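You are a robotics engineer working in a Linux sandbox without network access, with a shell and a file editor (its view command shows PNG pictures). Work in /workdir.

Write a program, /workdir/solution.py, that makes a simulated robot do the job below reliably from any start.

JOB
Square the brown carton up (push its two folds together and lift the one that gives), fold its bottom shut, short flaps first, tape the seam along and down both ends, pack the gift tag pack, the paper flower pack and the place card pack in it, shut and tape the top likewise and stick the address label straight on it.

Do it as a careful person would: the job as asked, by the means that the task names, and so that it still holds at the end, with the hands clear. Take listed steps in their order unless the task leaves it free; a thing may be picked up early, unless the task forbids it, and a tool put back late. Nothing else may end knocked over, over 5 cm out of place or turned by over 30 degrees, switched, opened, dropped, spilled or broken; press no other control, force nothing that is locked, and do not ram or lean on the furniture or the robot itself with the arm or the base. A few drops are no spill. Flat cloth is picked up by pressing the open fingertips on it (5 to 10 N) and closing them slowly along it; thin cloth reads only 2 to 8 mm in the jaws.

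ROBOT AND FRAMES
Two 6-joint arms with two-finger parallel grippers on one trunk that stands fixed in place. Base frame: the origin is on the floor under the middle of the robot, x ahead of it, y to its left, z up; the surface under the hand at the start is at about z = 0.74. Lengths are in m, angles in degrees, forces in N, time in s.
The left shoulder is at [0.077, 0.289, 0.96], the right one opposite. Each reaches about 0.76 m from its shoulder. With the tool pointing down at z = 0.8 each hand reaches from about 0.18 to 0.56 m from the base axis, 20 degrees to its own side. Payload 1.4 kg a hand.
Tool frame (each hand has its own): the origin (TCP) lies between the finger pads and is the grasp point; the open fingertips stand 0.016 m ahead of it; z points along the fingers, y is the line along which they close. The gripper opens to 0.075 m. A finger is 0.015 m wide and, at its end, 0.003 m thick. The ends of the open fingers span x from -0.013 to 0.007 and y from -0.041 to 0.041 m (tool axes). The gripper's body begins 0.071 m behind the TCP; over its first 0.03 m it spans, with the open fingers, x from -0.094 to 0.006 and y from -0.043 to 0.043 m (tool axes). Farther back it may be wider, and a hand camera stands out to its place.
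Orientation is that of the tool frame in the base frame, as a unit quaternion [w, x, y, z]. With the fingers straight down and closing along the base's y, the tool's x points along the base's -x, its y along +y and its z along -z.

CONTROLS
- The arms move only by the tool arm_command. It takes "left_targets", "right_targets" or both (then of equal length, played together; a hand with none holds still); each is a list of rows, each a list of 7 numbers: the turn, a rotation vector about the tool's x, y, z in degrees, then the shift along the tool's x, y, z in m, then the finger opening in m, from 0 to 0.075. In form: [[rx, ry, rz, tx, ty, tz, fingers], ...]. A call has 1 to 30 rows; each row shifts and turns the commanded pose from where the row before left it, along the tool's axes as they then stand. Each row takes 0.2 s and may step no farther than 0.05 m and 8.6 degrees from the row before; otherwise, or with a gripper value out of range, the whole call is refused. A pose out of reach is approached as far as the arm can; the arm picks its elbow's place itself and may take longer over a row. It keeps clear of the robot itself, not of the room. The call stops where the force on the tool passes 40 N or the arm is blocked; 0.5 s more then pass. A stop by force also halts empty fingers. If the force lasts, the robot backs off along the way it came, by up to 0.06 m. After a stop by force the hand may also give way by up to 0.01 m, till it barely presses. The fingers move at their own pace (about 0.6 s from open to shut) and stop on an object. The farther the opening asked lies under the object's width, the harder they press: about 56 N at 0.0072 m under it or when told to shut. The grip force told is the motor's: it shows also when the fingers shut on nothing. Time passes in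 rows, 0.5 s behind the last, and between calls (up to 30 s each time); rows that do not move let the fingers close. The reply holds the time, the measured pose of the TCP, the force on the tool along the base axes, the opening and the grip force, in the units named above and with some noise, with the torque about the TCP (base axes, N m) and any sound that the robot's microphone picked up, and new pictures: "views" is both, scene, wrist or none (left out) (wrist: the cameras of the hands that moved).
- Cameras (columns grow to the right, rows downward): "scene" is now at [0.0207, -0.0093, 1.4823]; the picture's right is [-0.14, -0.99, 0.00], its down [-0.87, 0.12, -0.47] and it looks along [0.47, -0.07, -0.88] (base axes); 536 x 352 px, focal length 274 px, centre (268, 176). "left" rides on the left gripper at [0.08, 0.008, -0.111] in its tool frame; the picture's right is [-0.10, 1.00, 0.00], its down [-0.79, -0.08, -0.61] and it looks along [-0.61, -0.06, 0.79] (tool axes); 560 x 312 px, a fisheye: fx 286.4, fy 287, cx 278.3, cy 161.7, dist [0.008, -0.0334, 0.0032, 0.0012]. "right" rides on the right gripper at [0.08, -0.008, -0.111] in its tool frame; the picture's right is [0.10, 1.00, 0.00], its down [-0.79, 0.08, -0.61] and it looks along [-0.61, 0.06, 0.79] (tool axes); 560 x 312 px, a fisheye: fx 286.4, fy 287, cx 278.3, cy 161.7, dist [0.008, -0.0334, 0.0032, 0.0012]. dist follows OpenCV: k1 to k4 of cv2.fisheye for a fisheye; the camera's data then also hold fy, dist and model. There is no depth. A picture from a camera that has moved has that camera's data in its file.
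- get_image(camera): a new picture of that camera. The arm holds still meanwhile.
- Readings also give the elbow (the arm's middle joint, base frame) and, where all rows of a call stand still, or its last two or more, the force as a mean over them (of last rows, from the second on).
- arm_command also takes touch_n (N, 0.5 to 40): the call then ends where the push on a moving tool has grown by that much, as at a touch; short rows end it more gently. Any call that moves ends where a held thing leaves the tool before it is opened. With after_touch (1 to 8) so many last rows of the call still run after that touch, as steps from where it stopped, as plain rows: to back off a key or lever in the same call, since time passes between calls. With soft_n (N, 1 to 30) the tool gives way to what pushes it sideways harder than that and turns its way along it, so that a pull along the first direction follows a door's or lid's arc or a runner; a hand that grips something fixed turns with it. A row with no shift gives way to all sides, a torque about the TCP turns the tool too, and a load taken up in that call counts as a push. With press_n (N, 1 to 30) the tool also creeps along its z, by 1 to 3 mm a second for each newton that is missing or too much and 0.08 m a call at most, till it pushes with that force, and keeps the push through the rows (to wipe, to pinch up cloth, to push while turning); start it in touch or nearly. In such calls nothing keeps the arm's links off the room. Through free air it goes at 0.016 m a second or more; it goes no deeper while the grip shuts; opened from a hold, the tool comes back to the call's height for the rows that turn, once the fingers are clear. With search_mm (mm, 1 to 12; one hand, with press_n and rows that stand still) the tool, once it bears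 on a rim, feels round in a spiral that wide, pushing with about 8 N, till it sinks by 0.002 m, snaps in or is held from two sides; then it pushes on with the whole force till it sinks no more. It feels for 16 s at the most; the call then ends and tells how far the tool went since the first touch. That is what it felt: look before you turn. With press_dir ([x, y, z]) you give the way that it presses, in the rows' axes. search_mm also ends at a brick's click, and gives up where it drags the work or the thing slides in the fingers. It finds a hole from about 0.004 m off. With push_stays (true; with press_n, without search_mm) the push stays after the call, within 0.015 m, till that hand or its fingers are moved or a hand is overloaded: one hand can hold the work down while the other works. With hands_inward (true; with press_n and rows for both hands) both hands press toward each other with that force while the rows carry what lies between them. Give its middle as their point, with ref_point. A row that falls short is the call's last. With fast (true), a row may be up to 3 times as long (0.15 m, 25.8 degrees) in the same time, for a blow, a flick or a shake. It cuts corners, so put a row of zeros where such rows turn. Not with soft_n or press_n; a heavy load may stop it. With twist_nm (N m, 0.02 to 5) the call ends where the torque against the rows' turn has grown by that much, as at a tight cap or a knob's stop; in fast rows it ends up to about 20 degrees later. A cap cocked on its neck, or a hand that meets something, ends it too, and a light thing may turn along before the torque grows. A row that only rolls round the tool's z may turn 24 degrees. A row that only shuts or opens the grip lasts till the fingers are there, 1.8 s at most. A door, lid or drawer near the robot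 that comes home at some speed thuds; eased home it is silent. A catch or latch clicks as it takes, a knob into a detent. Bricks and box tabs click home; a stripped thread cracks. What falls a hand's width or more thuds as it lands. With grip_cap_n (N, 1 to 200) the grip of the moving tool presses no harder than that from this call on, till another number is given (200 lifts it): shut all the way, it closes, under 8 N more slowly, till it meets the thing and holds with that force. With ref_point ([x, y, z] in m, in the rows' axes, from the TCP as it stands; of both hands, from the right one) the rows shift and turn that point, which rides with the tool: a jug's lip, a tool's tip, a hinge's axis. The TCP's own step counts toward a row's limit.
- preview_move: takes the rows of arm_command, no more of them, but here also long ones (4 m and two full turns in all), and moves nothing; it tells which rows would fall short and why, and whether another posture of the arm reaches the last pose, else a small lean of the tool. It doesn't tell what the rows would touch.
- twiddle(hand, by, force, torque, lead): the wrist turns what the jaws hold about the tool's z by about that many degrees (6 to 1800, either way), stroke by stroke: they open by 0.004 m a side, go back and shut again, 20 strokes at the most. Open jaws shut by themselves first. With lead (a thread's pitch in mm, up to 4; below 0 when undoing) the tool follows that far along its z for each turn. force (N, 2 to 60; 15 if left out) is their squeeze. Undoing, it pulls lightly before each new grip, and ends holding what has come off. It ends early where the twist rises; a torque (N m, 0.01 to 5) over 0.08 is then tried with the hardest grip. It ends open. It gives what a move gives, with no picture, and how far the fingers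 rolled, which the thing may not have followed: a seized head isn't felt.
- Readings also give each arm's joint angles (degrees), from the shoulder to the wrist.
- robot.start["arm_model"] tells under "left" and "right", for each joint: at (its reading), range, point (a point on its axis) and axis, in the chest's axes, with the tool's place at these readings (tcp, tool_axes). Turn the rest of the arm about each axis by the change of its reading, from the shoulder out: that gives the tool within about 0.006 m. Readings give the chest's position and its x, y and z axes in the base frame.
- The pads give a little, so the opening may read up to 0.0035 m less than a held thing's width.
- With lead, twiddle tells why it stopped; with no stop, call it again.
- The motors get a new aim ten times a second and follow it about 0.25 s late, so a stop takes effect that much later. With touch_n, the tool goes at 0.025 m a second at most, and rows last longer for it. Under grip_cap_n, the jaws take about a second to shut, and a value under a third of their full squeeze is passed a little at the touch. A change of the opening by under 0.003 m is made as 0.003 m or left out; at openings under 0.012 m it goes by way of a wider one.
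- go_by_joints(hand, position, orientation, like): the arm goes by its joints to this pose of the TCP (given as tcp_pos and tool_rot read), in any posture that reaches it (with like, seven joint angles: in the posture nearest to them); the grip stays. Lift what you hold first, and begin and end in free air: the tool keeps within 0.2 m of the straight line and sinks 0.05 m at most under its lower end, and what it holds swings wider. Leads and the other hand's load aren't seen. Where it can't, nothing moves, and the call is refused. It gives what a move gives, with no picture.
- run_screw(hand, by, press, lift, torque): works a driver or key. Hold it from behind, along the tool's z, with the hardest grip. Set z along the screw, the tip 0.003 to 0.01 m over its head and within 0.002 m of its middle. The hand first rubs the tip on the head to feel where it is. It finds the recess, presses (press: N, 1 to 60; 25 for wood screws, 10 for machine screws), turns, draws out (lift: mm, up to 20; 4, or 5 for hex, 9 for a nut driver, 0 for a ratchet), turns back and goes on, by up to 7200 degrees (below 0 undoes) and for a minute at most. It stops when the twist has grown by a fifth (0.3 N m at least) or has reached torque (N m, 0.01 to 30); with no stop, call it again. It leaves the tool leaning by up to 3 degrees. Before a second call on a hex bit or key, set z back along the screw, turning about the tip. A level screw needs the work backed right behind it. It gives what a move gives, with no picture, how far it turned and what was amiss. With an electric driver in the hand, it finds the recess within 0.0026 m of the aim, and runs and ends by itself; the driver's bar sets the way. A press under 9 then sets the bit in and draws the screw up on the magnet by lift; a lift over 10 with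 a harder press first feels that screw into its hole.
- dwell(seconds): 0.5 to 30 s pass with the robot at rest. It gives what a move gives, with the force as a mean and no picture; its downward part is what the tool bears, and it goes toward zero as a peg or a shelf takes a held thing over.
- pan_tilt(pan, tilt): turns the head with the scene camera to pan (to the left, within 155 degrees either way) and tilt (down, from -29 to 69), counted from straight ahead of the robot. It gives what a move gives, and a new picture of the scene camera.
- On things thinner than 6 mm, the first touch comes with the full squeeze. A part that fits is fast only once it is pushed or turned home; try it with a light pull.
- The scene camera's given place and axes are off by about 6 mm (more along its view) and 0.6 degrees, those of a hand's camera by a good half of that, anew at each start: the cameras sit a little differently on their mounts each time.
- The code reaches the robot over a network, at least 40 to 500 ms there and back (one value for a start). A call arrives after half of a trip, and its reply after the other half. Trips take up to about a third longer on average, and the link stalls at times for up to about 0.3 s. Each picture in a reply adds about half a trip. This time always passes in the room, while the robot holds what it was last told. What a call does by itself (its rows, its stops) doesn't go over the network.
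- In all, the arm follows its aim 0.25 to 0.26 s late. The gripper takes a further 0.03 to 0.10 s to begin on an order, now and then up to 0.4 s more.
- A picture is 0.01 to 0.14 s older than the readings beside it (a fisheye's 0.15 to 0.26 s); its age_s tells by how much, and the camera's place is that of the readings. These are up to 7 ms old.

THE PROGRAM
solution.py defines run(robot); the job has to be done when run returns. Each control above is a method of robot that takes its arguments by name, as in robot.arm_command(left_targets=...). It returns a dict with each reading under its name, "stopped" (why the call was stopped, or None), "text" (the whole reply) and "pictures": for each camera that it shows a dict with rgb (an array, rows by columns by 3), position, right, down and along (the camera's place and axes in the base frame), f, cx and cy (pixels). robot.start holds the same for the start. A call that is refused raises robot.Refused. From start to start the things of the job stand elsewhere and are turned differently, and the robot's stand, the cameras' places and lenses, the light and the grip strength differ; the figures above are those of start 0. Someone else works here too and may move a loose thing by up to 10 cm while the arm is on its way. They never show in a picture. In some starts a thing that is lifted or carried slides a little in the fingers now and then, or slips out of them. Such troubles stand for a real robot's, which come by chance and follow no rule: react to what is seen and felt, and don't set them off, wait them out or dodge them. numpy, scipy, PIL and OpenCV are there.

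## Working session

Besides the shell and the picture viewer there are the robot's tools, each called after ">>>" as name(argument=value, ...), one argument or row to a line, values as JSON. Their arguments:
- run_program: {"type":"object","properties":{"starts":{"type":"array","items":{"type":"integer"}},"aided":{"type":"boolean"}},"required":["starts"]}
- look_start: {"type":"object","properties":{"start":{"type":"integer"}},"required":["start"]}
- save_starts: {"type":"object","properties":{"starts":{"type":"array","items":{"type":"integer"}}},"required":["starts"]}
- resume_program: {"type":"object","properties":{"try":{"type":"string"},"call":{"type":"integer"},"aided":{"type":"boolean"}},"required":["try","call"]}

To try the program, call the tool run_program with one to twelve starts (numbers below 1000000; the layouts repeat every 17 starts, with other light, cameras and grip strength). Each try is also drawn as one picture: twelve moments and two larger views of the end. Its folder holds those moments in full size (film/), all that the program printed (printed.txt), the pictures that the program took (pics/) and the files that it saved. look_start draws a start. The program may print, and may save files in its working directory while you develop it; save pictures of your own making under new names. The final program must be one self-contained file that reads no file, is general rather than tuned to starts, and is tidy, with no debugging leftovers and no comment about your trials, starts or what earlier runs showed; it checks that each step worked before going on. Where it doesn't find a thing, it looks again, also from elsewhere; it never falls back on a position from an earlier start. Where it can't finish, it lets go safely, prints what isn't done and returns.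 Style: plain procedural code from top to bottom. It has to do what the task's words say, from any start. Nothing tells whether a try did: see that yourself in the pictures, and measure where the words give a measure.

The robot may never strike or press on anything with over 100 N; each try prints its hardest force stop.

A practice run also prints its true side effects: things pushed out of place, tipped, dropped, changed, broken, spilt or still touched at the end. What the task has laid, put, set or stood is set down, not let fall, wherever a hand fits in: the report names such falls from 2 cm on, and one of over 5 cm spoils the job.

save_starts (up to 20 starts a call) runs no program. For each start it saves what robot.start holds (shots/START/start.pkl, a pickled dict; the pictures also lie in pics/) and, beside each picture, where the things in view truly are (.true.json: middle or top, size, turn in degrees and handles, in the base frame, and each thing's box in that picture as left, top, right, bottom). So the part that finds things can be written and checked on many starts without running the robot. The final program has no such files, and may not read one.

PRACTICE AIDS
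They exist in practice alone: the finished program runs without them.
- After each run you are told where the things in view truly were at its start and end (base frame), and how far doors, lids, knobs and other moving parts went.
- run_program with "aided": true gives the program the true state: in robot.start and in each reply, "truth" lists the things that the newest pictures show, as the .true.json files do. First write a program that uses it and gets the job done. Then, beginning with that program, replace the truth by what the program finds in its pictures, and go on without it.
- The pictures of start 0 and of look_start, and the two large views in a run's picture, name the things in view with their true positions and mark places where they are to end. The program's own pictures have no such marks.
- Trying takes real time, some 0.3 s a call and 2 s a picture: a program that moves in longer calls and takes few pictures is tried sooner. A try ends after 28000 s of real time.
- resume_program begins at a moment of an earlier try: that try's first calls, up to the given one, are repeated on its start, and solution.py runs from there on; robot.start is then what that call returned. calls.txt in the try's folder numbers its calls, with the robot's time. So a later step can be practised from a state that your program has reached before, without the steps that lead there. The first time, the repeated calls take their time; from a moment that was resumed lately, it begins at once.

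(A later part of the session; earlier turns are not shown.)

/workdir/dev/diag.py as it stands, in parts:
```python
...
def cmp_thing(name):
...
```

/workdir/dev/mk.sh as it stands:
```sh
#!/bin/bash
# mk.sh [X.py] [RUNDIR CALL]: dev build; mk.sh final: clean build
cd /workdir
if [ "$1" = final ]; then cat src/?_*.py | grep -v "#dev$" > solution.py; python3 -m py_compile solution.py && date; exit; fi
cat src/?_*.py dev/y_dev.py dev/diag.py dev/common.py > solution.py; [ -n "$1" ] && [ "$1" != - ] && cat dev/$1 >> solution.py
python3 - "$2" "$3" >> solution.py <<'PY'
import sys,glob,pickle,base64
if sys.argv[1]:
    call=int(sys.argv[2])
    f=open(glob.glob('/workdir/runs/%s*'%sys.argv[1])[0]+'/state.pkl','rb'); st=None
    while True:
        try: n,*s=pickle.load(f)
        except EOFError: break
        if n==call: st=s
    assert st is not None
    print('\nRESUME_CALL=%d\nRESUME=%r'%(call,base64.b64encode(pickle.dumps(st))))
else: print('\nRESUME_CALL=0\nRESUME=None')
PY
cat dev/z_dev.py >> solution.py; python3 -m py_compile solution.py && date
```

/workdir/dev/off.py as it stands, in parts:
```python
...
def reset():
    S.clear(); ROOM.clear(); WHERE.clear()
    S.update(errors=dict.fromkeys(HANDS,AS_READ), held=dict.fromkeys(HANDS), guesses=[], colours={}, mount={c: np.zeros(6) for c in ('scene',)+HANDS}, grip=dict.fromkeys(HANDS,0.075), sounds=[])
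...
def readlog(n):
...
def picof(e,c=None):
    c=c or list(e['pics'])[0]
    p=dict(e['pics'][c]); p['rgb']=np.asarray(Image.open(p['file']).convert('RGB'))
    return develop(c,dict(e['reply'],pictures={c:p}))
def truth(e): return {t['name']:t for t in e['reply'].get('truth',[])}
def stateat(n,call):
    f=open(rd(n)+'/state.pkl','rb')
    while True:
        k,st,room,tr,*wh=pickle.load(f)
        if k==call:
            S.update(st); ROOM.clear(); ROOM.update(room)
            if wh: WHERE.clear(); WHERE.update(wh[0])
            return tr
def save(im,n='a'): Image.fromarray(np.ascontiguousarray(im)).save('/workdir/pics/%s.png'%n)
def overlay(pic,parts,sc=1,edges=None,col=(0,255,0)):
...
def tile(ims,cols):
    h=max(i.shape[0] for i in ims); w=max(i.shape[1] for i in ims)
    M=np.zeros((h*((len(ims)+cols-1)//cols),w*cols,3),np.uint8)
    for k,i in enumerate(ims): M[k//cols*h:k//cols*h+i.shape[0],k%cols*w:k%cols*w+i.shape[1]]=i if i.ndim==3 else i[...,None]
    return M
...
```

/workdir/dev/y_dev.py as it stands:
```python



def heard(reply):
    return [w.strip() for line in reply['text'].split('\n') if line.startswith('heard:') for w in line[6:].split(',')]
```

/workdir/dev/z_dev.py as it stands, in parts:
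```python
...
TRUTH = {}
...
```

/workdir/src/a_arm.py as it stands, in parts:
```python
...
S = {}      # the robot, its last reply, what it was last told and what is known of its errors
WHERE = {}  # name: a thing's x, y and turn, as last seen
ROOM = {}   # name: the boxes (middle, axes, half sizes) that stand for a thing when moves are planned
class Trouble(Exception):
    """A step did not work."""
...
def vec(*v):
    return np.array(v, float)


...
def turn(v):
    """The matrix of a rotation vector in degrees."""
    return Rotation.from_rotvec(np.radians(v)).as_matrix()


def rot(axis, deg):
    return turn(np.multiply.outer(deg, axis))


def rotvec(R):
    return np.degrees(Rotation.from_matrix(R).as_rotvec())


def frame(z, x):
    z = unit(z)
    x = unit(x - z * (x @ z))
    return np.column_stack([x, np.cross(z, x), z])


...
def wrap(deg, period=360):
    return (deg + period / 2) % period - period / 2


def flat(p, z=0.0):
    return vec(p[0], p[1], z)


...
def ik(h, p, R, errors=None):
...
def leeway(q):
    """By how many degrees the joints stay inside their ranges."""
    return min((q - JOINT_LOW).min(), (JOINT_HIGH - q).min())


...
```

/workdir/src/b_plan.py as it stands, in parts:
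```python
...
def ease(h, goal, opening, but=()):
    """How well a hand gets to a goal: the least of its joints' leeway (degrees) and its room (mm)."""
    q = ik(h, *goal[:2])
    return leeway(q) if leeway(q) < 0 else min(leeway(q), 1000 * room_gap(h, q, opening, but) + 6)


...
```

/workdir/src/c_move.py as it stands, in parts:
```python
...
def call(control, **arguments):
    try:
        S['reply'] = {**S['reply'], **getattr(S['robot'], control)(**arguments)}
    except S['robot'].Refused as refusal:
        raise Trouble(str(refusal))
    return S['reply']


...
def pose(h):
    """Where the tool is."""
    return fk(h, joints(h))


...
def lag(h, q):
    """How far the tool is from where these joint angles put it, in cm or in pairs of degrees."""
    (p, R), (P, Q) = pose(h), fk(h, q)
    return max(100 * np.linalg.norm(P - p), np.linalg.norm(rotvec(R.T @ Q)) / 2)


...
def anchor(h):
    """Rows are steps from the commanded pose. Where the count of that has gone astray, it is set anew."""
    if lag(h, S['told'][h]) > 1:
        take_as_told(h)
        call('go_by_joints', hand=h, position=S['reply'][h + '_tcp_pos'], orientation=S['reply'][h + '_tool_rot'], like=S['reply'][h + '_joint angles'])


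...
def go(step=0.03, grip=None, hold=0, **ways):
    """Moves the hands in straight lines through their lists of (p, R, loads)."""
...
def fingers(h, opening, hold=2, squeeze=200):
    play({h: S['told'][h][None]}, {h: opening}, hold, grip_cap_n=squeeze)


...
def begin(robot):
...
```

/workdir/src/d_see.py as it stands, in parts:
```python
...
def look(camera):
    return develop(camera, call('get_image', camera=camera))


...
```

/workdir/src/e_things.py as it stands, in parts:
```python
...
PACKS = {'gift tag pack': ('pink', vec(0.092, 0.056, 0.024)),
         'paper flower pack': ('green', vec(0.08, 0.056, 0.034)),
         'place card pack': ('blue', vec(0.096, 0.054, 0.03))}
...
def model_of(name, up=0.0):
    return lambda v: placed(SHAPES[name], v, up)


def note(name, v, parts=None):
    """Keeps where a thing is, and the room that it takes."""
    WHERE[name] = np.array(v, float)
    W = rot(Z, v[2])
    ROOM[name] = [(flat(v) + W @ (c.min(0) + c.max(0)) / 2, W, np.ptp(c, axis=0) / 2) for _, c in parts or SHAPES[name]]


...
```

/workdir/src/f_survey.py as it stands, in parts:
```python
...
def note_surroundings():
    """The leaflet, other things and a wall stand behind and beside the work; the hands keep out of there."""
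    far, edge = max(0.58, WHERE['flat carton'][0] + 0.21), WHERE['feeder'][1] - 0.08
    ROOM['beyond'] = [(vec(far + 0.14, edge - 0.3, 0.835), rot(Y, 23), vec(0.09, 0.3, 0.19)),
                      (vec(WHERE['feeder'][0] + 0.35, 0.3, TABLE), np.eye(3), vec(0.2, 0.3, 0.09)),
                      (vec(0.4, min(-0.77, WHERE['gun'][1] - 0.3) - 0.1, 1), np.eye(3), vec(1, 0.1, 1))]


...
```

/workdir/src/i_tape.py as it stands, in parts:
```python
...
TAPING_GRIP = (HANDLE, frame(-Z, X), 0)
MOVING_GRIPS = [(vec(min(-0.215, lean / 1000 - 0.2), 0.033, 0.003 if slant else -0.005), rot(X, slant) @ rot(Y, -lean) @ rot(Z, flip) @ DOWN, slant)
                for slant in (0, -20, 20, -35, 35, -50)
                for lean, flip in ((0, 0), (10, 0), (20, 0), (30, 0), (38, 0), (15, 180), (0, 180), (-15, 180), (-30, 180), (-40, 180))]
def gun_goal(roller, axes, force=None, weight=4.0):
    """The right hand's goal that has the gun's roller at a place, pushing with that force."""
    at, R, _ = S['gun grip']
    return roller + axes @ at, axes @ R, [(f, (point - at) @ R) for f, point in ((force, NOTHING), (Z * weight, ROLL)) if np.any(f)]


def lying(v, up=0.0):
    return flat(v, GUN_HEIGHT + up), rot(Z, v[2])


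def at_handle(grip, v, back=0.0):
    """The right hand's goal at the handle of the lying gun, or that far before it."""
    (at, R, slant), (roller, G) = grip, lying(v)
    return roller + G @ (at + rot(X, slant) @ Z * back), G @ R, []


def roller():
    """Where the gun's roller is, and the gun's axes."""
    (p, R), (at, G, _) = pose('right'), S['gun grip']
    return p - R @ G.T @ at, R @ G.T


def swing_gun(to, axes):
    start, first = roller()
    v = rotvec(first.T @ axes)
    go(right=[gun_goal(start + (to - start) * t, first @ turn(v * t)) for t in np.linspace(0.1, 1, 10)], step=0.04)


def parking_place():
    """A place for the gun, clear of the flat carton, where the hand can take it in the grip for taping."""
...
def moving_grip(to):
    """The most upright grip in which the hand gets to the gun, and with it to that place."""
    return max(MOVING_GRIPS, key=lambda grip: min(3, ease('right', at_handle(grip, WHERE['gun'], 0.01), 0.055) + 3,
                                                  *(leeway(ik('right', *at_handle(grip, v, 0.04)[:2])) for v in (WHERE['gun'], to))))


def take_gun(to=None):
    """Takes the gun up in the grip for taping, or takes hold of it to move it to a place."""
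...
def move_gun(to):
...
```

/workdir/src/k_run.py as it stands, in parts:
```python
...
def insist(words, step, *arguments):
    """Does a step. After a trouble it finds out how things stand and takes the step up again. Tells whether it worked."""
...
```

```bash
cd /workdir && cat > /tmp/g2.py <<'E'
exec(open('/workdir/dev/off.py').read())
GUNS={10:(0.52,-0.64,5),11:(0.54,-0.56,0),14:(0.49,-0.58,10),15:(0.36,-0.41,0),16:(0.48,-0.55,25)}
def setup(k):
    reset(); T=LAY[k]
    c=T['brown carton']; note('flat carton',np.r_[(flat(c['centre'])-rot(Z,c['yaw']+90)@Y*0.075)[:2],c['yaw']+90])
    g=T.get('blue tape gun'); g=(*g['centre'][:2],g['yaw']) if g else GUNS[k]
    note('gun',np.r_[(flat(g)+rot(Z,g[2])@vec(0.141,-0.05,0))[:2],g[2]])
    t=T['address label']; note('feeder',np.r_[(flat(t['centre'])+rot(Z,t['yaw']+90)@X*0.033)[:2],t['yaw']+90])
    for n in PACKS: note(n,np.r_[T[n]['centre'][:2],wrap(T[n]['yaw'],180)])
    note_surroundings()
def idx(g): return [i for i,m in enumerate(MOVING_GRIPS) if m is g][0]
def sc(grip,to): return [round(ease('right', at_handle(grip, WHERE['gun'], 0.01), 0.055))]+[round(leeway(ik('right', *at_handle(grip, v, 0.04)[:2]))) for v in (WHERE['gun'], to)]
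if __name__=='__main__':
  for k in range(17):
    setup(k); P=parking_place(); home=WHERE['gun'].copy()
    g=moving_grip(P); a=(idx(g),sc(g,P)); note('gun',P); del ROOM['flat carton']; g=moving_grip(home)
    print(k,home.round(2),P.round(2),a,(idx(g),sc(g,home)), round(leeway(ik('right',*at_handle(TAPING_GRIP,P)[:2]))))
  land=[(0.491,-0.621,60),(0.566,-0.504,86),(0.517,-0.626,112),(0.595,-0.658,91),(0.504,-0.693,84),(0.524,-0.649,101),(0.52,-0.695,96),(0.51,-0.69,120),(0.45,-0.55,130),(0.58,-0.6,70),(0.4,-0.6,100)]
  for g in land:
    setup(0); P=parking_place(); del ROOM['flat carton']
    note('gun',np.r_[(flat(g)+rot(Z,g[2])@vec(0.141,-0.05,0))[:2],g[2]])
    m=moving_grip(P); print(g,idx(m),sc(m,P))
E
python3 /tmp/g2.py; cat dev/x1.py
```

```text
0 [ 0.6  -0.56  0.  ] [ 0.56 -0.52 34.37] (0, [13, 33, 31]) (0, [13, 31, 33]) 20
1 [ 0.6  -0.46  0.  ] [ 0.56 -0.5  36.31] (0, [13, 40, 33]) (0, [13, 33, 40]) 20
2 [ 0.54 -0.52  3.  ] [ 0.56 -0.5  36.31] (0, [13, 43, 33]) (0, [13, 33, 43]) 20
3 [ 0.64 -0.56 11.  ] [ 0.56 -0.57 30.85] (0, [13, 24, 25]) (0, [13, 25, 24]) 19
4 [ 0.63 -0.57 -2.  ] [ 0.56 -0.55 32.56] (0, [13, 28, 28]) (0, [13, 28, 28]) 20
5 [ 0.58 -0.6  -2.  ] [ 0.56 -0.5  36.31] (0, [13, 33, 33]) (0, [13, 33, 33]) 20
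6 [ 0.65 -0.61  4.  ] [ 0.57 -0.59 30.03] (0, [13, 17, 23]) (0, [13, 23, 17]) 19
7 [ 0.64 -0.61  3.  ] [ 0.56 -0.56 31.69] (0, [13, 18, 27]) (0, [13, 27, 18]) 19
8 [ 0.5  -0.55 -4.  ] [ 0.56 -0.51 35.33] (0, [13, 45, 32]) (0, [13, 32, 45]) 20
9 [ 0.71 -0.59 20.  ] [ 0.57 -0.59 30.03] (2, [13, 9, 29]) (2, [13, 29, 9]) 19
10 [ 0.66 -0.68  5.  ] [ 0.57 -0.66 25.64] (2, [14, 27, 15]) (2, [13, 15, 27]) 19
11 [ 0.68 -0.61  0.  ] [ 0.56 -0.55 32.56] (1, [13, 28, 31]) (1, [13, 31, 28]) 20
12 [ 0.64 -0.6   7.  ] [ 0.57 -0.61 28.48] (0, [13, 20, 19]) (0, [13, 19, 20]) 19
13 [ 0.66 -0.42  7.  ] [ 0.56 -0.5  36.31] (0, [13, 33, 33]) (0, [13, 33, 33]) 20
14 [ 0.64 -0.6  10.  ] [ 0.56 -0.57 30.85] (0, [13, 17, 25]) (0, [13, 25, 17]) 19
15 [ 0.5  -0.46  0.  ] [ 0.56 -0.5  36.31] (0, [13, 47, 33]) (0, [13, 33, 47]) 20
16 [ 0.63 -0.54 25.  ] [ 0.56 -0.54 33.45] (0, [13, 22, 29]) (0, [13, 29, 22]) 20
(0.491, -0.621, 60) 10 [7, 16, 43]
(0.566, -0.504, 86) 10 [5, 4, 43]
(0.517, -0.626, 112) 38 [11, 31, 7]
(0.595, -0.658, 91) 58 [2, 32, 8]
(0.504, -0.693, 84) 37 [6, 18, 14]
(0.524, -0.649, 101) 38 [11, 32, 7]
(0.52, -0.695, 96) 58 [2, 36, 8]
(0.51, -0.69, 120) 59 [0, 7, 0]
(0.45, -0.55, 130) 7 [13, 13, 16]
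(0.58, -0.6, 70) 31 [6, 10, 39]
(0.4, -0.6, 100) 7 [14, 25, 16]


def rel(name):
    look('scene')
    t = TRUTH[name]; p, R = pose('right')
    return ((vec(*t['centre']) - p) @ R * 1000).round().astype(int).tolist()


def landed(name):
    S['load']['right'] = np.zeros((0, 4))
    fingers('right', 0.075)
    p, R = pose('right')
    go(right=[(p + Z * 0.03, R, [])])
    travel(**AWAY)
    look('scene')
    t = TRUTH[name]
    print('#%d landed' % S['robot'].n, {k: v for k, v in t.items() if k in ('centre', 'yaw', 'tilt', 'foot_top_z')}, S['sounds'])
    S['sounds'].clear()
    if t['centre'][2] > 0.7:
        ROOM['dropped' + name] = [(vec(*t['centre']), np.eye(3), vec(0.1, 0.1, 0.06) if 'gun' in name else vec(0.04, 0.04, 0.03))]
        views = viewpoints('right', vec(*t['centre']), 0.22, 0.3, 40)
        for q in varied(views, joints('right'), 3 if 'gun' in name else 1):
            look_from('right', q)
        travel(**AWAY)


def run(robot):
    begin(robot)
    get_ready()
    rng = np.random.default_rng(int(WHERE['gun'][0] * 1e6))
    park = parking_place()
    rim = vec(0.43, -0.17, 0.833)
    axes = frame(-X, vec(0, 0.105, -1))
    try:
        take_gun(park)
        lay_gun(park)
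        for k in range(5):
            take_gun()
            parked = WHERE['gun']
            swing_gun(rim + vec(0, -0.22, 0.055), axes)
            go(right=[gun_goal(rim + vec(0, -0.02, 0.05), axes)])
            a = rel('blue tape gun')
            go(right=[gun_goal(rim + vec(0, -0.23, 0.055), axes)], step=0.02)
            print(a, rel('blue tape gun'), end=' ')
            if k == 4:
                t = rng.uniform(0, 0.75)
                (s, first), (to, last) = roller(), lying(parked, 0.045)
                go(right=[gun_goal(s + (to - s) * u, first @ turn(rotvec(first.T @ last) * u)) for u in np.linspace(0, t, 8)], step=0.04)
                print('\ndrop at %.2f' % t)
                fingers('right', 0.06)
                break
            swing_gun(*lying(parked, 0.045))
            lay_gun(parked)
    except Trouble as e:
        print('\nTROUBLE t%.0f' % S['reply']['t'], str(e)[:70], pose('right')[0].round(3))
    landed('blue tape gun')
    name = max(PACKS, key=lambda n: best_grip(n, WHERE[n])[0])
    if best_grip(name, WHERE[name])[0] < 2:
        slide(name)
    try:
        for k in range(4):
            half = best_grip(name, WHERE[name])[1]
            if not take_pack(name, half):
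                print('missed', name)
                continue
            v = WHERE[name] + (0, 0, half)
            a = rel(name)
            travel(right=(vec(0.42, -0.2, 0.93), rot(Y, -15) @ rot(Z, -90) @ DOWN, []))
            print(a, rel(name), end=' ')
            look('right')
            if k == 3:
                break
            travel(right=pack_goal(name, v, 0.05))
            go(right=[pack_goal(name, v, 0.01), pack_goal(name, v, 0)], step=0.015)
            let_go('right', 0.072)
            go(right=[pack_goal(name, v, 0.08)])
            note(name, WHERE[name])
    except Trouble as e:
        print('\nTROUBLE t%.0f' % S['reply']['t'], str(e)[:70], pose('right')[0].round(3))
    landed(name)
```

```bash
cd /workdir && cat > dev/x2.py <<'E'


_look_from = look_from


def look_from(h, goal):
    a = _look_from(h, goal)
    if S.get('twice'):
        call('dwell', seconds=1.0)
        b = look(h)
        (dx, dy), _ = cv2.phaseCorrelate(*(p['rgb'].mean(2)[:200].astype(np.float32) for p in (a, b)))
        dq = np.abs(a['joints'][h] - b['joints'][h]).max()
        if math.hypot(dx, dy) > 0.7 or dq > 0.1:
            print('#%d shift %.1f %.1f dq %.2f age %.2f' % (S['robot'].n, dx, dy, dq, a.get('age_s', -1)))
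    return a


def drop_test():
    move_gun(S['parking'])
    if S['attempt'] or S.get('dropped', 0) > S['round']:
        return
    S['dropped'] = S['round'] + 1
    rim, axes = vec(0.43, -0.17, 0.833), frame(-X, vec(0, 0.105, -1))
    take_gun()
    swing_gun(rim + vec(0, -0.22, 0.055), axes)
    t = S['rng'].uniform(0.1, 0.8)
    (s, first), (to, last) = roller(), lying(S['parking'], 0.045)
    go(right=[gun_goal(s + (to - s) * u, first @ turn(rotvec(first.T @ last) * u)) for u in np.linspace(0, t, 8)], step=0.04)
    print('drop at %.2f' % t)
    fingers('right', 0.06)
    fingers('right', 0.0)
    raise Trouble('dropped')


_ffg = find_fallen_gun


def find_fallen_gun():
    _ffg()
    t = TRUTH['blue tape gun']
    print('#%d fallen' % S['robot'].n, t['centre'], t['yaw'], t['tilt'], t['foot_top_z'], end=' ')
    cmp_thing('gun')


def run(robot):
    begin(robot)
    S['twice'] = True
    insist('calibrate', calibrate)
    print(S['seen'])
    S['twice'] = False
    S['rng'] = np.random.default_rng(int(WHERE['gun'][0] * 1e6))
    before = pose('right')
    S['told']['right'] = S['told']['right'] + (3, 0, 0, 0, 0, 0)
    anchor('right')
    print('anchor', (1000 * (pose('right')[0] - before[0])).round(1), S['reply']['text'][:0], round(lag('right', S['told']['right']), 2))
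    insist('park', park_gun)
    for S['round'] in range(2):
        insist('drop test', drop_test)
        t = TRUTH['blue tape gun']
        print(t['centre'], t['yaw'], t['tilt'])
    insist('back', put_gun_back)
    insist('away', withdraw)
E
dev/mk.sh x2.py
```

```text
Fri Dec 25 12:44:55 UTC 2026
```

>>> run_program(
  starts=[40,23,1,2],
  aided=true,
)

```text
start 40: the program ran to its end; ended at 457 s after 201 calls; force stops 0; side effects: none; picture: runs/078_start40/film.png
truly, at the start (base frame, m): brown carton middle [0.433, -0.206, 0.742], turned -85.0 degrees; gift tag pack middle [0.306, -0.029, 0.752], turned -80.0 degrees; brown carton inside top [0.394, -0.209, 0.818], turned -85.0 degrees; paper flower pack middle [0.355, 0.135, 0.757], turned 76.0 degrees; place card pack middle [0.464, 0.098, 0.755], turned 61.0 degrees; address label middle [0.577, 0.051, 0.815], turned -83.0 degrees; brown carton left bottom flap middle [0.35, -0.178, 0.748], turned to 0.0 degrees (shut 90.0, open 0.0); brown carton front bottom flap middle [0.35, -0.214, 0.742], turned to 0.0 degrees (shut 90.0, open 0.0); brown carton left wall middle [0.43, -0.171, 0.748], turned to 2.0 degrees (shut 90.0, open 0.0); brown carton back bottom flap middle [0.364, -0.363, 0.751], turned to 0.0 degrees (shut 90.0, open 0.0); brown carton back wall middle [0.447, -0.355, 0.751], turned to 178.0 degrees (shut 90.0, open 0.0); brown carton left top flap middle [0.51, -0.163, 0.748], turned to 0.0 degrees (shut 90.0, open 0.0); brown carton front top flap middle [0.517, -0.198, 0.742], turned to 0.0 degrees (shut 90.0, open 0.0); brown carton back top flap middle [0.531, -0.347, 0.751], turned to 0.0 degrees (shut 90.0, open 0.0); blue tape gun middle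 [0.504, -0.569, 0.769], turned 4.0 degrees; label feeder middle [0.61, 0.054, 0.777], turned -83.0 degrees
truly, at the end (base frame, m): brown carton middle [0.433, -0.206, 0.742], turned -85.0 degrees; gift tag pack middle [0.306, -0.029, 0.752], turned -80.0 degrees; brown carton inside top [0.394, -0.209, 0.818], turned -85.0 degrees; paper flower pack middle [0.355, 0.135, 0.757], turned 76.0 degrees; place card pack middle [0.464, 0.098, 0.755], turned 61.0 degrees; address label middle [0.577, 0.051, 0.815], turned -83.0 degrees; brown carton right bottom flap middle [0.371, -0.397, 0.744], turned to -0.0 degrees (shut 90.0, open 0.0); brown carton back bottom flap middle [0.364, -0.363, 0.751], turned to 0.0 degrees (shut 90.0, open 0.0); brown carton back wall middle [0.447, -0.355, 0.751], turned to 178.0 degrees (shut 90.0, open 0.0)
truly, parts that move: brown carton left bottom flap turns from 90 (shut) to 0 (open) degrees: 0 at the start, 0 to 0 on the way, 0 at the end; brown carton front bottom flap turns from 90 (shut) to 0 (open) degrees: 0 at the start, 0 to 0 on the way, 0 at the end; brown carton left wall turns from 90 (shut) to 0 (open) degrees: 2 at the start, 2 to 2 on the way, 2 at the end; brown carton back bottom flap turns from 90 (shut) to 0 (open) degrees: 0 at the start, 0 to 0 on the way, 0 at the end; brown carton back wall turns from 90 (shut) to 0 (open) degrees: 178 at the start, 178 to 178 on the way, 178 at the end; brown carton left top flap turns from 90 (shut) to 0 (open) degrees: 0 at the start, 0 to 0 on the way, 0 at the end; brown carton front top flap turns from 90 (shut) to 0 (open) degrees: 0 at the start, 0 to 0 on the way, 0 at the end; brown carton back top flap turns from 90 (shut) to 0 (open) degrees: 0 at the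 start, 0 to 0 on the way, 0 at the end
#22 shift 0.0 -0.1 dq 0.18 age 0.18
#27 shift 0.0 0.0 dq 0.40 age 0.18
#32 shift -0.2 0.0 dq 0.38 age 0.18
#65 t88 calibrate  
('thing', 0.57, np.float64(0.42))
anchor [-0.4 -0.2 -0.2]  0.09
#78 t116 park  
drop at 0.48
Trouble in drop test: dropped
   at #88 t137 [('drop_test', 2038)]
#99 fallen [0.537, -0.714, 0.789] 92.0 90 [0.676, 0.903] #99 gun err [ 56 -37] -16.3 [0.54 0.2 ] [ 0.638 -0.608 75.69 ]
Trouble in drop test: the tape gun is out of reach
   at #99 t160 [('drop_test', 2025), ('move_gun', 1416), ('take_gun', 1351)]
Trouble in drop test: the tape gun is out of reach
   at #102 t166 [('drop_test', 2025), ('move_gun', 1416), ('take_gun', 1351)]
Trouble in drop test: the tape gun is out of reach
   at #105 t171 [('drop_test', 2025), ('move_gun', 1416), ('take_gun', 1351)]
[0.537, -0.714, 0.789] 92.0 90
Trouble in drop test: the tape gun is out of reach
   at #105 t171 [('drop_test', 2025), ('move_gun', 1416), ('take_gun', 1351)]
Trouble in drop test: the tape gun is out of reach
   at #108 t176 [('drop_test', 2025), ('move_gun', 1416), ('take_gun', 1351)]
Trouble in drop test: the tape gun is out of reach
   at #111 t180 [('drop_test', 2025), ('move_gun', 1416), ('take_gun', 1351)]
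Trouble in drop test: the tape gun is out of reach
   at #114 t185 [('drop_test', 2025), ('move_gun', 1416), ('take_gun', 1351)]
[0.537, -0.714, 0.789] 92.0 90
Trouble in back: stopped in row 3 (right hand): the held thing left the tool; the commanded pose is now the measured one
   at #123 t208 [('put_gun_back', 1428), ('move_gun', 1417), ('lay_gun', 1373)]
Trouble in back: the tape gun does not lie flat
   at #147 t280 [('put_gun_back', 1428), ('move_gun', 1412), ('find_fallen_gun', 2045), ('find_fallen_gun', 1407)]
Trouble in back: the tape gun does not lie flat
   at #172 t363 [('put_gun_back', 1428), ('move_gun', 1412), ('find_fallen_gun', 2045), ('find_fallen_gun', 1407)]
Trouble in back: the tape gun does not lie flat
   at #196 t446 [('put_gun_back', 1428), ('move_gun', 1412), ('find_fallen_gun', 2045), ('find_fallen_gun', 1407)]
#201 t457 away

start 23: the program ran to its end; ended at 252 s after 153 calls; force stops 0; side effects: none; picture: runs/078_start23/film.png
truly, at the start (base frame, m): brown carton middle [0.433, -0.206, 0.742], turned -85.0 degrees; gift tag pack middle [0.306, -0.029, 0.752], turned -80.0 degrees; brown carton inside top [0.394, -0.209, 0.818], turned -85.0 degrees; paper flower pack middle [0.355, 0.135, 0.757], turned 76.0 degrees; place card pack middle [0.464, 0.098, 0.755], turned 61.0 degrees; address label middle [0.577, 0.051, 0.815], turned -83.0 degrees; brown carton front bottom flap middle [0.35, -0.214, 0.742], turned to 0.0 degrees (shut 90.0, open 0.0); brown carton left bottom flap middle [0.35, -0.178, 0.748], turned to 0.0 degrees (shut 90.0, open 0.0); brown carton back bottom flap middle [0.364, -0.363, 0.751], turned to 0.0 degrees (shut 90.0, open 0.0); brown carton left wall middle [0.43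, -0.171, 0.748], turned to 2.0 degrees (shut 90.0, open 0.0); brown carton back wall middle [0.447, -0.355, 0.751], turned to 178.0 degrees (shut 90.0, open 0.0); brown carton left top flap middle [0.51, -0.163, 0.748], turned to 0.0 degrees (shut 90.0, open 0.0); brown carton front top flap middle [0.517, -0.198, 0.742], turned to 0.0 degrees (shut 90.0, open 0.0); brown carton back top flap middle [0.531, -0.347, 0.751], turned to 0.0 degrees (shut 90.0, open 0.0); blue tape gun middle [0.504, -0.569, 0.769], turned 4.0 degrees
truly, at the end (base frame, m): brown carton middle [0.433, -0.206, 0.742], turned -85.0 degrees; gift tag pack middle [0.306, -0.029, 0.752], turned -80.0 degrees; brown carton inside top [0.394, -0.209, 0.818], turned -85.0 degrees; paper flower pack middle [0.355, 0.135, 0.757], turned 76.0 degrees; place card pack middle [0.464, 0.098, 0.755], turned 61.0 degrees; address label middle [0.577, 0.051, 0.815], turned -83.0 degrees; brown carton back bottom flap middle [0.364, -0.363, 0.751], turned to 0.0 degrees (shut 90.0, open 0.0); brown carton back wall middle [0.447, -0.355, 0.751], turned to 178.0 degrees (shut 90.0, open 0.0); blue tape gun middle [0.503, -0.572, 0.769], turned 5.0 degrees
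truly, parts that move: brown carton front bottom flap turns from 90 (shut) to 0 (open) degrees: 0 at the start, 0 to 0 on the way, 0 at the end; brown carton left bottom flap turns from 90 (shut) to 0 (open) degrees: 0 at the start, 0 to 0 on the way, 0 at the end; brown carton back bottom flap turns from 90 (shut) to 0 (open) degrees: 0 at the start, 0 to 0 on the way, 0 at the end; brown carton left wall turns from 90 (shut) to 0 (open) degrees: 2 at the start, 2 to 2 on the way, 2 at the end; brown carton back wall turns from 90 (shut) to 0 (open) degrees: 178 at the start, 178 to 178 on the way, 178 at the end; brown carton left top flap turns from 90 (shut) to 0 (open) degrees: 0 at the start, 0 to 0 on the way, 0 at the end; brown carton front top flap turns from 90 (shut) to 0 (open) degrees: 0 at the start, 0 to 0 on the way, 0 at the end; brown carton back top flap turns from 90 (shut) to 0 (open) degrees: 0 at the start, 0 to 0 on the way, 0 at the end
#12 shift -0.0 -0.0 dq 0.13 age 0.24
#17 shift 0.0 -0.1 dq 0.24 age 0.25
#27 shift -0.0 0.0 dq 0.84 age 0.24
#32 shift -0.2 0.4 dq 0.32 age 0.22
#58 shift 0.0 0.0 dq 0.13 age 0.23
#65 t88 calibrate  
('thing', 0.55, np.float64(0.5))
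anchor [ 0.1 -0.  -0.1]  0.08
#78 t116 park  
drop at 0.63
Trouble in drop test: dropped
   at #88 t136 [('drop_test', 2038)]
#94 fallen [0.449, -0.663, 0.769] 69.0 0 [0.74, 0.798] #94 gun err [-9  8] 5.4 [0.47 0.3 ] [ 0.538 -0.541 74.399]
#97 gun err [ 27 -12] -6.5 [0.28 0.16] [ 0.573 -0.562 62.533]
#107 t171 drop test  
[0.417, -0.622, 0.769] 30.0 0
drop at 0.72
Trouble in drop test: dropped
   at #117 t192 [('drop_test', 2038)]
#124 fallen [0.448, -0.672, 0.769] 66.0 0 [0.74, 0.798] #124 gun err [-7 10] 6.1 [0.48 0.25] [ 0.544 -0.553 72.08 ]
#127 gun err [ 27 -12] -6.0 [0.27 0.16] [ 0.578 -0.576 60.019]
#137 t228 drop test  
[0.416, -0.622, 0.769] 29.0 0
#149 t246 back  
#153 t252 away

start 1: the program ran to its end; ended at 255 s after 152 calls; force stops 0; side effects: none; picture: runs/078_start1/film.png
truly, at the start (base frame, m): brown carton middle [0.417, -0.05, 0.742], turned -90.0 degrees; gift tag pack middle [0.326, 0.119, 0.752], turned 93.0 degrees; brown carton inside top [0.377, -0.05, 0.818], turned -90.0 degrees; paper flower pack middle [0.307, 0.288, 0.757], turned 103.0 degrees; place card pack middle [0.431, 0.183, 0.755], turned -134.0 degrees; address label middle [0.544, 0.2, 0.815], turned -90.0 degrees; brown carton left bottom flap middle [0.337, -0.015, 0.748], turned to 0.0 degrees (shut 90.0, open 0.0); brown carton front bottom flap middle [0.333, -0.05, 0.742], turned to 0.0 degrees (shut 90.0, open 0.0); brown carton left wall middle [0.417, -0.015, 0.748], turned to 2.0 degrees (shut 90.0, open 0.0); brown carton back bottom flap middle [0.333, -0.2, 0.751], turned to 0.0 degrees (shut 90.0, open 0.0); brown carton back wall middle [0.417, -0.2, 0.751], turned to 178.0 degrees (shut 90.0, open 0.0); brown carton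 left top flap middle [0.497, -0.015, 0.748], turned to 0.0 degrees (shut 90.0, open 0.0); brown carton front top flap middle [0.501, -0.05, 0.742], turned to 0.0 degrees (shut 90.0, open 0.0); label feeder middle [0.577, 0.2, 0.777], turned -90.0 degrees; brown carton back top flap middle [0.501, -0.2, 0.751], turned to 0.0 degrees (shut 90.0, open 0.0)
truly, at the end (base frame, m): brown carton middle [0.417, -0.05, 0.742], turned -90.0 degrees; gift tag pack middle [0.326, 0.119, 0.752], turned 93.0 degrees; brown carton inside top [0.377, -0.05, 0.818], turned -90.0 degrees; paper flower pack middle [0.307, 0.288, 0.757], turned 103.0 degrees; place card pack middle [0.431, 0.183, 0.755], turned -134.0 degrees; address label middle [0.544, 0.2, 0.815], turned -90.0 degrees; blue tape gun middle [0.456, -0.414, 0.769], turned -1.0 degrees; brown carton right bottom flap middle [0.337, -0.235, 0.744], turned to -0.0 degrees (shut 90.0, open 0.0)
truly, parts that move: brown carton left bottom flap turns from 90 (shut) to 0 (open) degrees: 0 at the start, 0 to 0 on the way, 0 at the end; brown carton front bottom flap turns from 90 (shut) to 0 (open) degrees: 0 at the start, 0 to 0 on the way, 0 at the end; brown carton left wall turns from 90 (shut) to 0 (open) degrees: 2 at the start, 2 to 2 on the way, 2 at the end; brown carton back bottom flap turns from 90 (shut) to 0 (open) degrees: 0 at the start, 0 to 0 on the way, 0 at the end; brown carton back wall turns from 90 (shut) to 0 (open) degrees: 178 at the start, 178 to 178 on the way, 178 at the end; brown carton left top flap turns from 90 (shut) to 0 (open) degrees: 0 at the start, 0 to 0 on the way, 0 at the end; brown carton front top flap turns from 90 (shut) to 0 (open) degrees: 0 at the start, 0 to 0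 on the way, 0 at the end; brown carton back top flap turns from 90 (shut) to 0 (open) degrees: 0 at the start, 0 to 0 on the way, 0 at the end
#17 shift -0.1 0.0 dq 0.18 age 0.20
#65 t89 calibrate  
('thing', 0.63, np.float64(0.68))
anchor [ 0.1 -0.2  0.2]  0.08
#78 t114 park  
drop at 0.78
Trouble in drop test: dropped
   at #88 t136 [('drop_test', 2038)]
#95 fallen [0.455, -0.604, 0.769] 55.0 0 [0.74, 0.798] #95 gun err [ 7 -7] -1.5 [0.47 0.28] [ 0.584 -0.524 53.543]
#107 t168 drop test  
[0.418, -0.536, 0.769] 36.0 0
drop at 0.63
Trouble in drop test: dropped
   at #117 t189 [('drop_test', 2038)]
#123 fallen [0.503, -0.604, 0.769] 101.0 0 [0.74, 0.798] #123 gun err [-7 -4] 5.0 [0.45 0.23] [  0.519  -0.46  106.029]
#136 t231 drop test  
[0.42, -0.544, 0.769] 33.0 0
#148 t249 back  
#152 t255 away

start 2: the program ran to its end; ended at 697 s after 290 calls; force stops 0; side effects: none; picture: runs/078_start2/film.png
truly, at the start (base frame, m): brown carton middle [0.396, -0.132, 0.742], turned -94.0 degrees; gift tag pack middle [0.262, 0.032, 0.752], turned 57.0 degrees; brown carton inside top [0.357, -0.129, 0.818], turned -94.0 degrees; paper flower pack middle [0.288, 0.159, 0.757], turned -113.0 degrees; place card pack middle [0.409, 0.145, 0.755], turned 158.0 degrees; address label middle [0.524, 0.096, 0.815], turned -92.0 degrees; brown carton front bottom flap middle [0.313, -0.125, 0.742], turned to 0.0 degrees (shut 90.0, open 0.0); brown carton back bottom flap middle [0.302, -0.275, 0.751], turned to 0.0 degrees (shut 90.0, open 0.0); brown carton left bottom flap middle [0.319, -0.091, 0.748], turned to 0.0 degrees (shut 90.0, open 0.0); brown carton back wall middle [0.385, -0.281, 0.751], turned to 178.0 degrees (shut 90.0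, open 0.0); brown carton left wall middle [0.399, -0.097, 0.748], turned to 2.0 degrees (shut 90.0, open 0.0); label feeder middle [0.557, 0.095, 0.777], turned -92.0 degrees; brown carton front top flap middle [0.48, -0.138, 0.742], turned to 0.0 degrees (shut 90.0, open 0.0); brown carton left top flap middle [0.479, -0.102, 0.748], turned to 0.0 degrees (shut 90.0, open 0.0); brown carton back top flap middle [0.469, -0.287, 0.751], turned to 0.0 degrees (shut 90.0, open 0.0); blue tape gun middle [0.397, -0.48, 0.769], turned 3.0 degrees
truly, at the end (base frame, m): brown carton middle [0.387, -0.107, 0.742], turned -86.0 degrees; gift tag pack middle [0.258, 0.036, 0.752], turned 51.0 degrees; brown carton inside top [0.347, -0.11, 0.818], turned -86.0 degrees; paper flower pack middle [0.288, 0.159, 0.757], turned -113.0 degrees; place card pack middle [0.409, 0.145, 0.755], turned 158.0 degrees; address label middle [0.524, 0.096, 0.815], turned -92.0 degrees; brown carton right bottom flap middle [0.32, -0.297, 0.744], turned to 0.0 degrees (shut 90.0, open 0.0); brown carton back bottom flap middle [0.313, -0.262, 0.751], turned to 0.0 degrees (shut 90.0, open 0.0); brown carton right wall middle [0.4, -0.292, 0.744], turned to 2.0 degrees (shut 90.0, open 0.0)
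truly, parts that move: brown carton front bottom flap turns from 90 (shut) to 0 (open) degrees: 0 at the start, 0 to 0 on the way, 0 at the end; brown carton back bottom flap turns from 90 (shut) to 0 (open) degrees: 0 at the start, 0 to 0 on the way, 0 at the end; brown carton left bottom flap turns from 90 (shut) to 0 (open) degrees: 0 at the start, 0 to 0 on the way, 0 at the end; brown carton back wall turns from 90 (shut) to 0 (open) degrees: 178 at the start, 178 to 178 on the way, 178 at the end; brown carton left wall turns from 90 (shut) to 0 (open) degrees: 2 at the start, 2 to 2 on the way, 2 at the end; brown carton front top flap turns from 90 (shut) to 0 (open) degrees: 0 at the start, 0 to 0 on the way, 0 at the end; brown carton left top flap turns from 90 (shut) to 0 (open) degrees: 0 at the start, 0 to 0 on the way, 0 at the end; brown carton back top flap turns from 90 (shut) to 0 (open) degrees: 0 at the start, 0 to 0 on the way, 0 at the end
#53 shift -0.1 -0.0 dq 0.13 age 0.17
#65 t91 calibrate  
('thing', 0.52, np.float64(0.4))
anchor [ 0.3 -0.2  0. ]  0.06
#78 t113 park  
drop at 0.70
Trouble in drop test: dropped
   at #88 t133 [('drop_test', 2038)]
#95 fallen [0.463, -0.623, 0.769] 83.0 0 [0.74, 0.798] #95 gun err [6 7] 2.9 [0.45 0.2 ] [ 0.536 -0.482 85.915]
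#98 gun err [39 -9] -8.8 [0.31 0.16] [ 0.569 -0.498 74.164]
#101 gun err [2 5] -0.5 [0.71 0.54] [ 0.531 -0.485 82.491]
#113 t174 drop test  
[0.41, -0.542, 0.769] 36.0 0
drop at 0.27
Trouble in drop test: dropped
   at #123 t192 [('drop_test', 2038)]
Trouble in drop test: the tape gun does not lie flat
   at #146 t250 [('drop_test', 2025), ('move_gun', 1412), ('find_fallen_gun', 2045), ('find_fallen_gun', 1407)]
Trouble in drop test: the tape gun does not lie flat
   at #169 t313 [('drop_test', 2025), ('move_gun', 1412), ('find_fallen_gun', 2045), ('find_fallen_gun', 1407)]
Trouble in drop test: the tape gun does not lie flat
   at #193 t388 [('drop_test', 2025), ('move_gun', 1412), ('find_fallen_gun', 2045), ('find_fallen_gun', 1407)]
[0.66, -0.769, 0.789] -2.0 90
Trouble in back: the tape gun does not lie flat
   at #213 t460 [('put_gun_back', 1428), ('move_gun', 1412), ('find_fallen_gun', 2045), ('find_fallen_gun', 1407)]
Trouble in back: the tape gun does not lie flat
   at #237 t540 [('put_gun_back', 1428), ('move_gun', 1412), ('find_fallen_gun', 2045), ('find_fallen_gun', 1407)]
Trouble in back: the tape gun does not lie flat
   at #261 t614 [('put_gun_back', 1428), ('move_gun', 1412), ('find_fallen_gun', 2045), ('find_fallen_gun', 1407)]
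Trouble in back: the tape gun does not lie flat
   at #285 t687 [('put_gun_back', 1428), ('move_gun', 1412), ('find_fallen_gun', 2045), ('find_fallen_gun', 1407)]
#290 t697 away
```

```bash
cd /workdir && cat dev/lg.py; cat dev/v.py; cat > /tmp/a1.py <<'E'
exec(open('/workdir/dev/off.py').read())
L=readlog('078_start2')
for e in L:
    if 123<e['n']<170 and 'truth' in e['reply'] and e['name']=='pan_tilt':
        t=truth(e).get('blue tape gun')
        if t: print(e['n'],t['centre'],t['yaw'],t['tilt'],t['foot_top_z'])
ims=[]
for run,n in (('078_start2',97),('078_start2',98),('078_start2',101),('078_start23',97)):
    L=readlog(run); E=[e for e in L if e['n']==n and e['pics']]
    if not E: continue
    stateat(run,n); pic=picof(E[0]); ims.append(overlay(pic,model_of('gun')(WHERE['gun']),1))
for run,a,b in (('078_start2',124,131),('078_start40',90,99)):
    L=readlog(run); E=[e for e in L if a<=e['n']<=b and e['name']=='pan_tilt']
    stateat(run,b); pic=picof(E[0]); nm='standing gun' if 'standing gun' in WHERE else 'gun'; ims.append(overlay(pic,model_of(nm)(WHERE[nm]),1))
save(tile(ims,2))
E
python3 /tmp/a1.py
```

```text
# lg.py RUN from to : per call, aim-vs-reached tip, forces, joints
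exec(open('/workdir/dev/off.py').read())
import sys
L=readlog(sys.argv[1]); a,b=int(sys.argv[2]),int(sys.argv[3])
for e in L:
    if a<=e['n']<=b and e['name'] in('arm_command','dwell'):
        S['errors']=e['errors']; out=[]
        for h in HANDS:
            if e['name']=='dwell' or h+'_targets' in e['kw']:
                q=joints(h,e['reply']); p,R=fk(h,q); P,Q,_=e['aim'][h]; t=p+R@TIP
                out.append('%s tip %s d%s r%.0f F%s g%.4f q%s'%(h[0],t.round(3),((t-P-Q@TIP)*1000).round().astype(int),np.linalg.norm(rotvec(R@Q.T)),np.round(e['reply'][h+'_ft_force']).astype(int),e['reply'][h+'_finger_gap'],q.round().astype(int)[1:4]))
        print(e['n'],[t for t in e['tags'] if t.split(':')[0] not in ('call','play','go','both')][0],' | '.join(out),heard(e['reply']) or '')
#!/usr/bin/env python3
"""v.py run cols scale sel... ; run = number or 'last'; sel = index into the sorted pictures (after the start's), a:b range, f<k> film; optional @x0,y0,x1,y1"""
import sys, os, glob
from PIL import Image, ImageDraw
run, cols, sc = sys.argv[1], int(sys.argv[2]), float(sys.argv[3])
d = sorted(glob.glob('/workdir/runs/*'))[-1] if run=='last' else glob.glob("/workdir/runs/%s*"%(run if "_" in run else "%03d_"%int(run)))[0]
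allp=[f for f in sorted(glob.glob(d+'/pics/*.png')) if not os.path.basename(f).startswith('000_')]
film=sorted(glob.glob(d+'/film/*.png'))
ims=[]
if os.path.exists('/workdir/pics/a.png'): os.remove('/workdir/pics/a.png')
for s in sys.argv[4:]:
    crop=None
    if '@' in s:
        s,c=s.split('@'); crop=[int(v) for v in c.split(',')]
    src=allp
    if s[0]=='f': src=film; s=s[1:]
    elif s[0] in 'slr':
        src=[f for f in allp if {'s':'scene','l':'left','r':'right'}[s[0]] in os.path.basename(f)]; s=s[1:]
    elif s[0]=='u':
        src=sorted(f for f in glob.glob(d+'/*.png')+glob.glob(d+'/*.jpg') if not f.endswith('film.png')); s=s[1:]
    fs = src[slice(*[int(v) if v else None for v in s.split(':')])] if ':' in s else [src[int(s)]]
    for f in fs:
        im=Image.open(f).convert('RGB')
        if crop: im=im.crop(crop)
        im=im.resize((int(im.width*sc),int(im.height*sc)),Image.LANCZOS)
        n=os.path.basename(f)[:-4]
        dr=ImageDraw.Draw(im); dr.rectangle([0,0,6*len(n)+4,12],fill=(0,0,0)); dr.text((2,0),n,fill=(255,255,0))
        ims.append(im)
w=max(i.width for i in ims); h=max(i.height for i in ims)
rows=(len(ims)+cols-1)//cols
M=Image.new('RGB',(w*min(cols,len(ims)),h*rows))
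for k,im in enumerate(ims): M.paste(im,((k%cols)*w,(k//cols)*h))
M.save('/workdir/pics/a.png'); print(d,len(allp),M.size)
128 [0.474, -0.602, 0.789] 91.0 90 [0.676, 0.903]
129 [0.474, -0.602, 0.789] 91.0 90 [0.676, 0.903]
133 [0.514, -0.601, 0.789] 77.0 90 [0.676, 0.903]
134 [0.514, -0.601, 0.789] 77.0 90 [0.676, 0.903]
```

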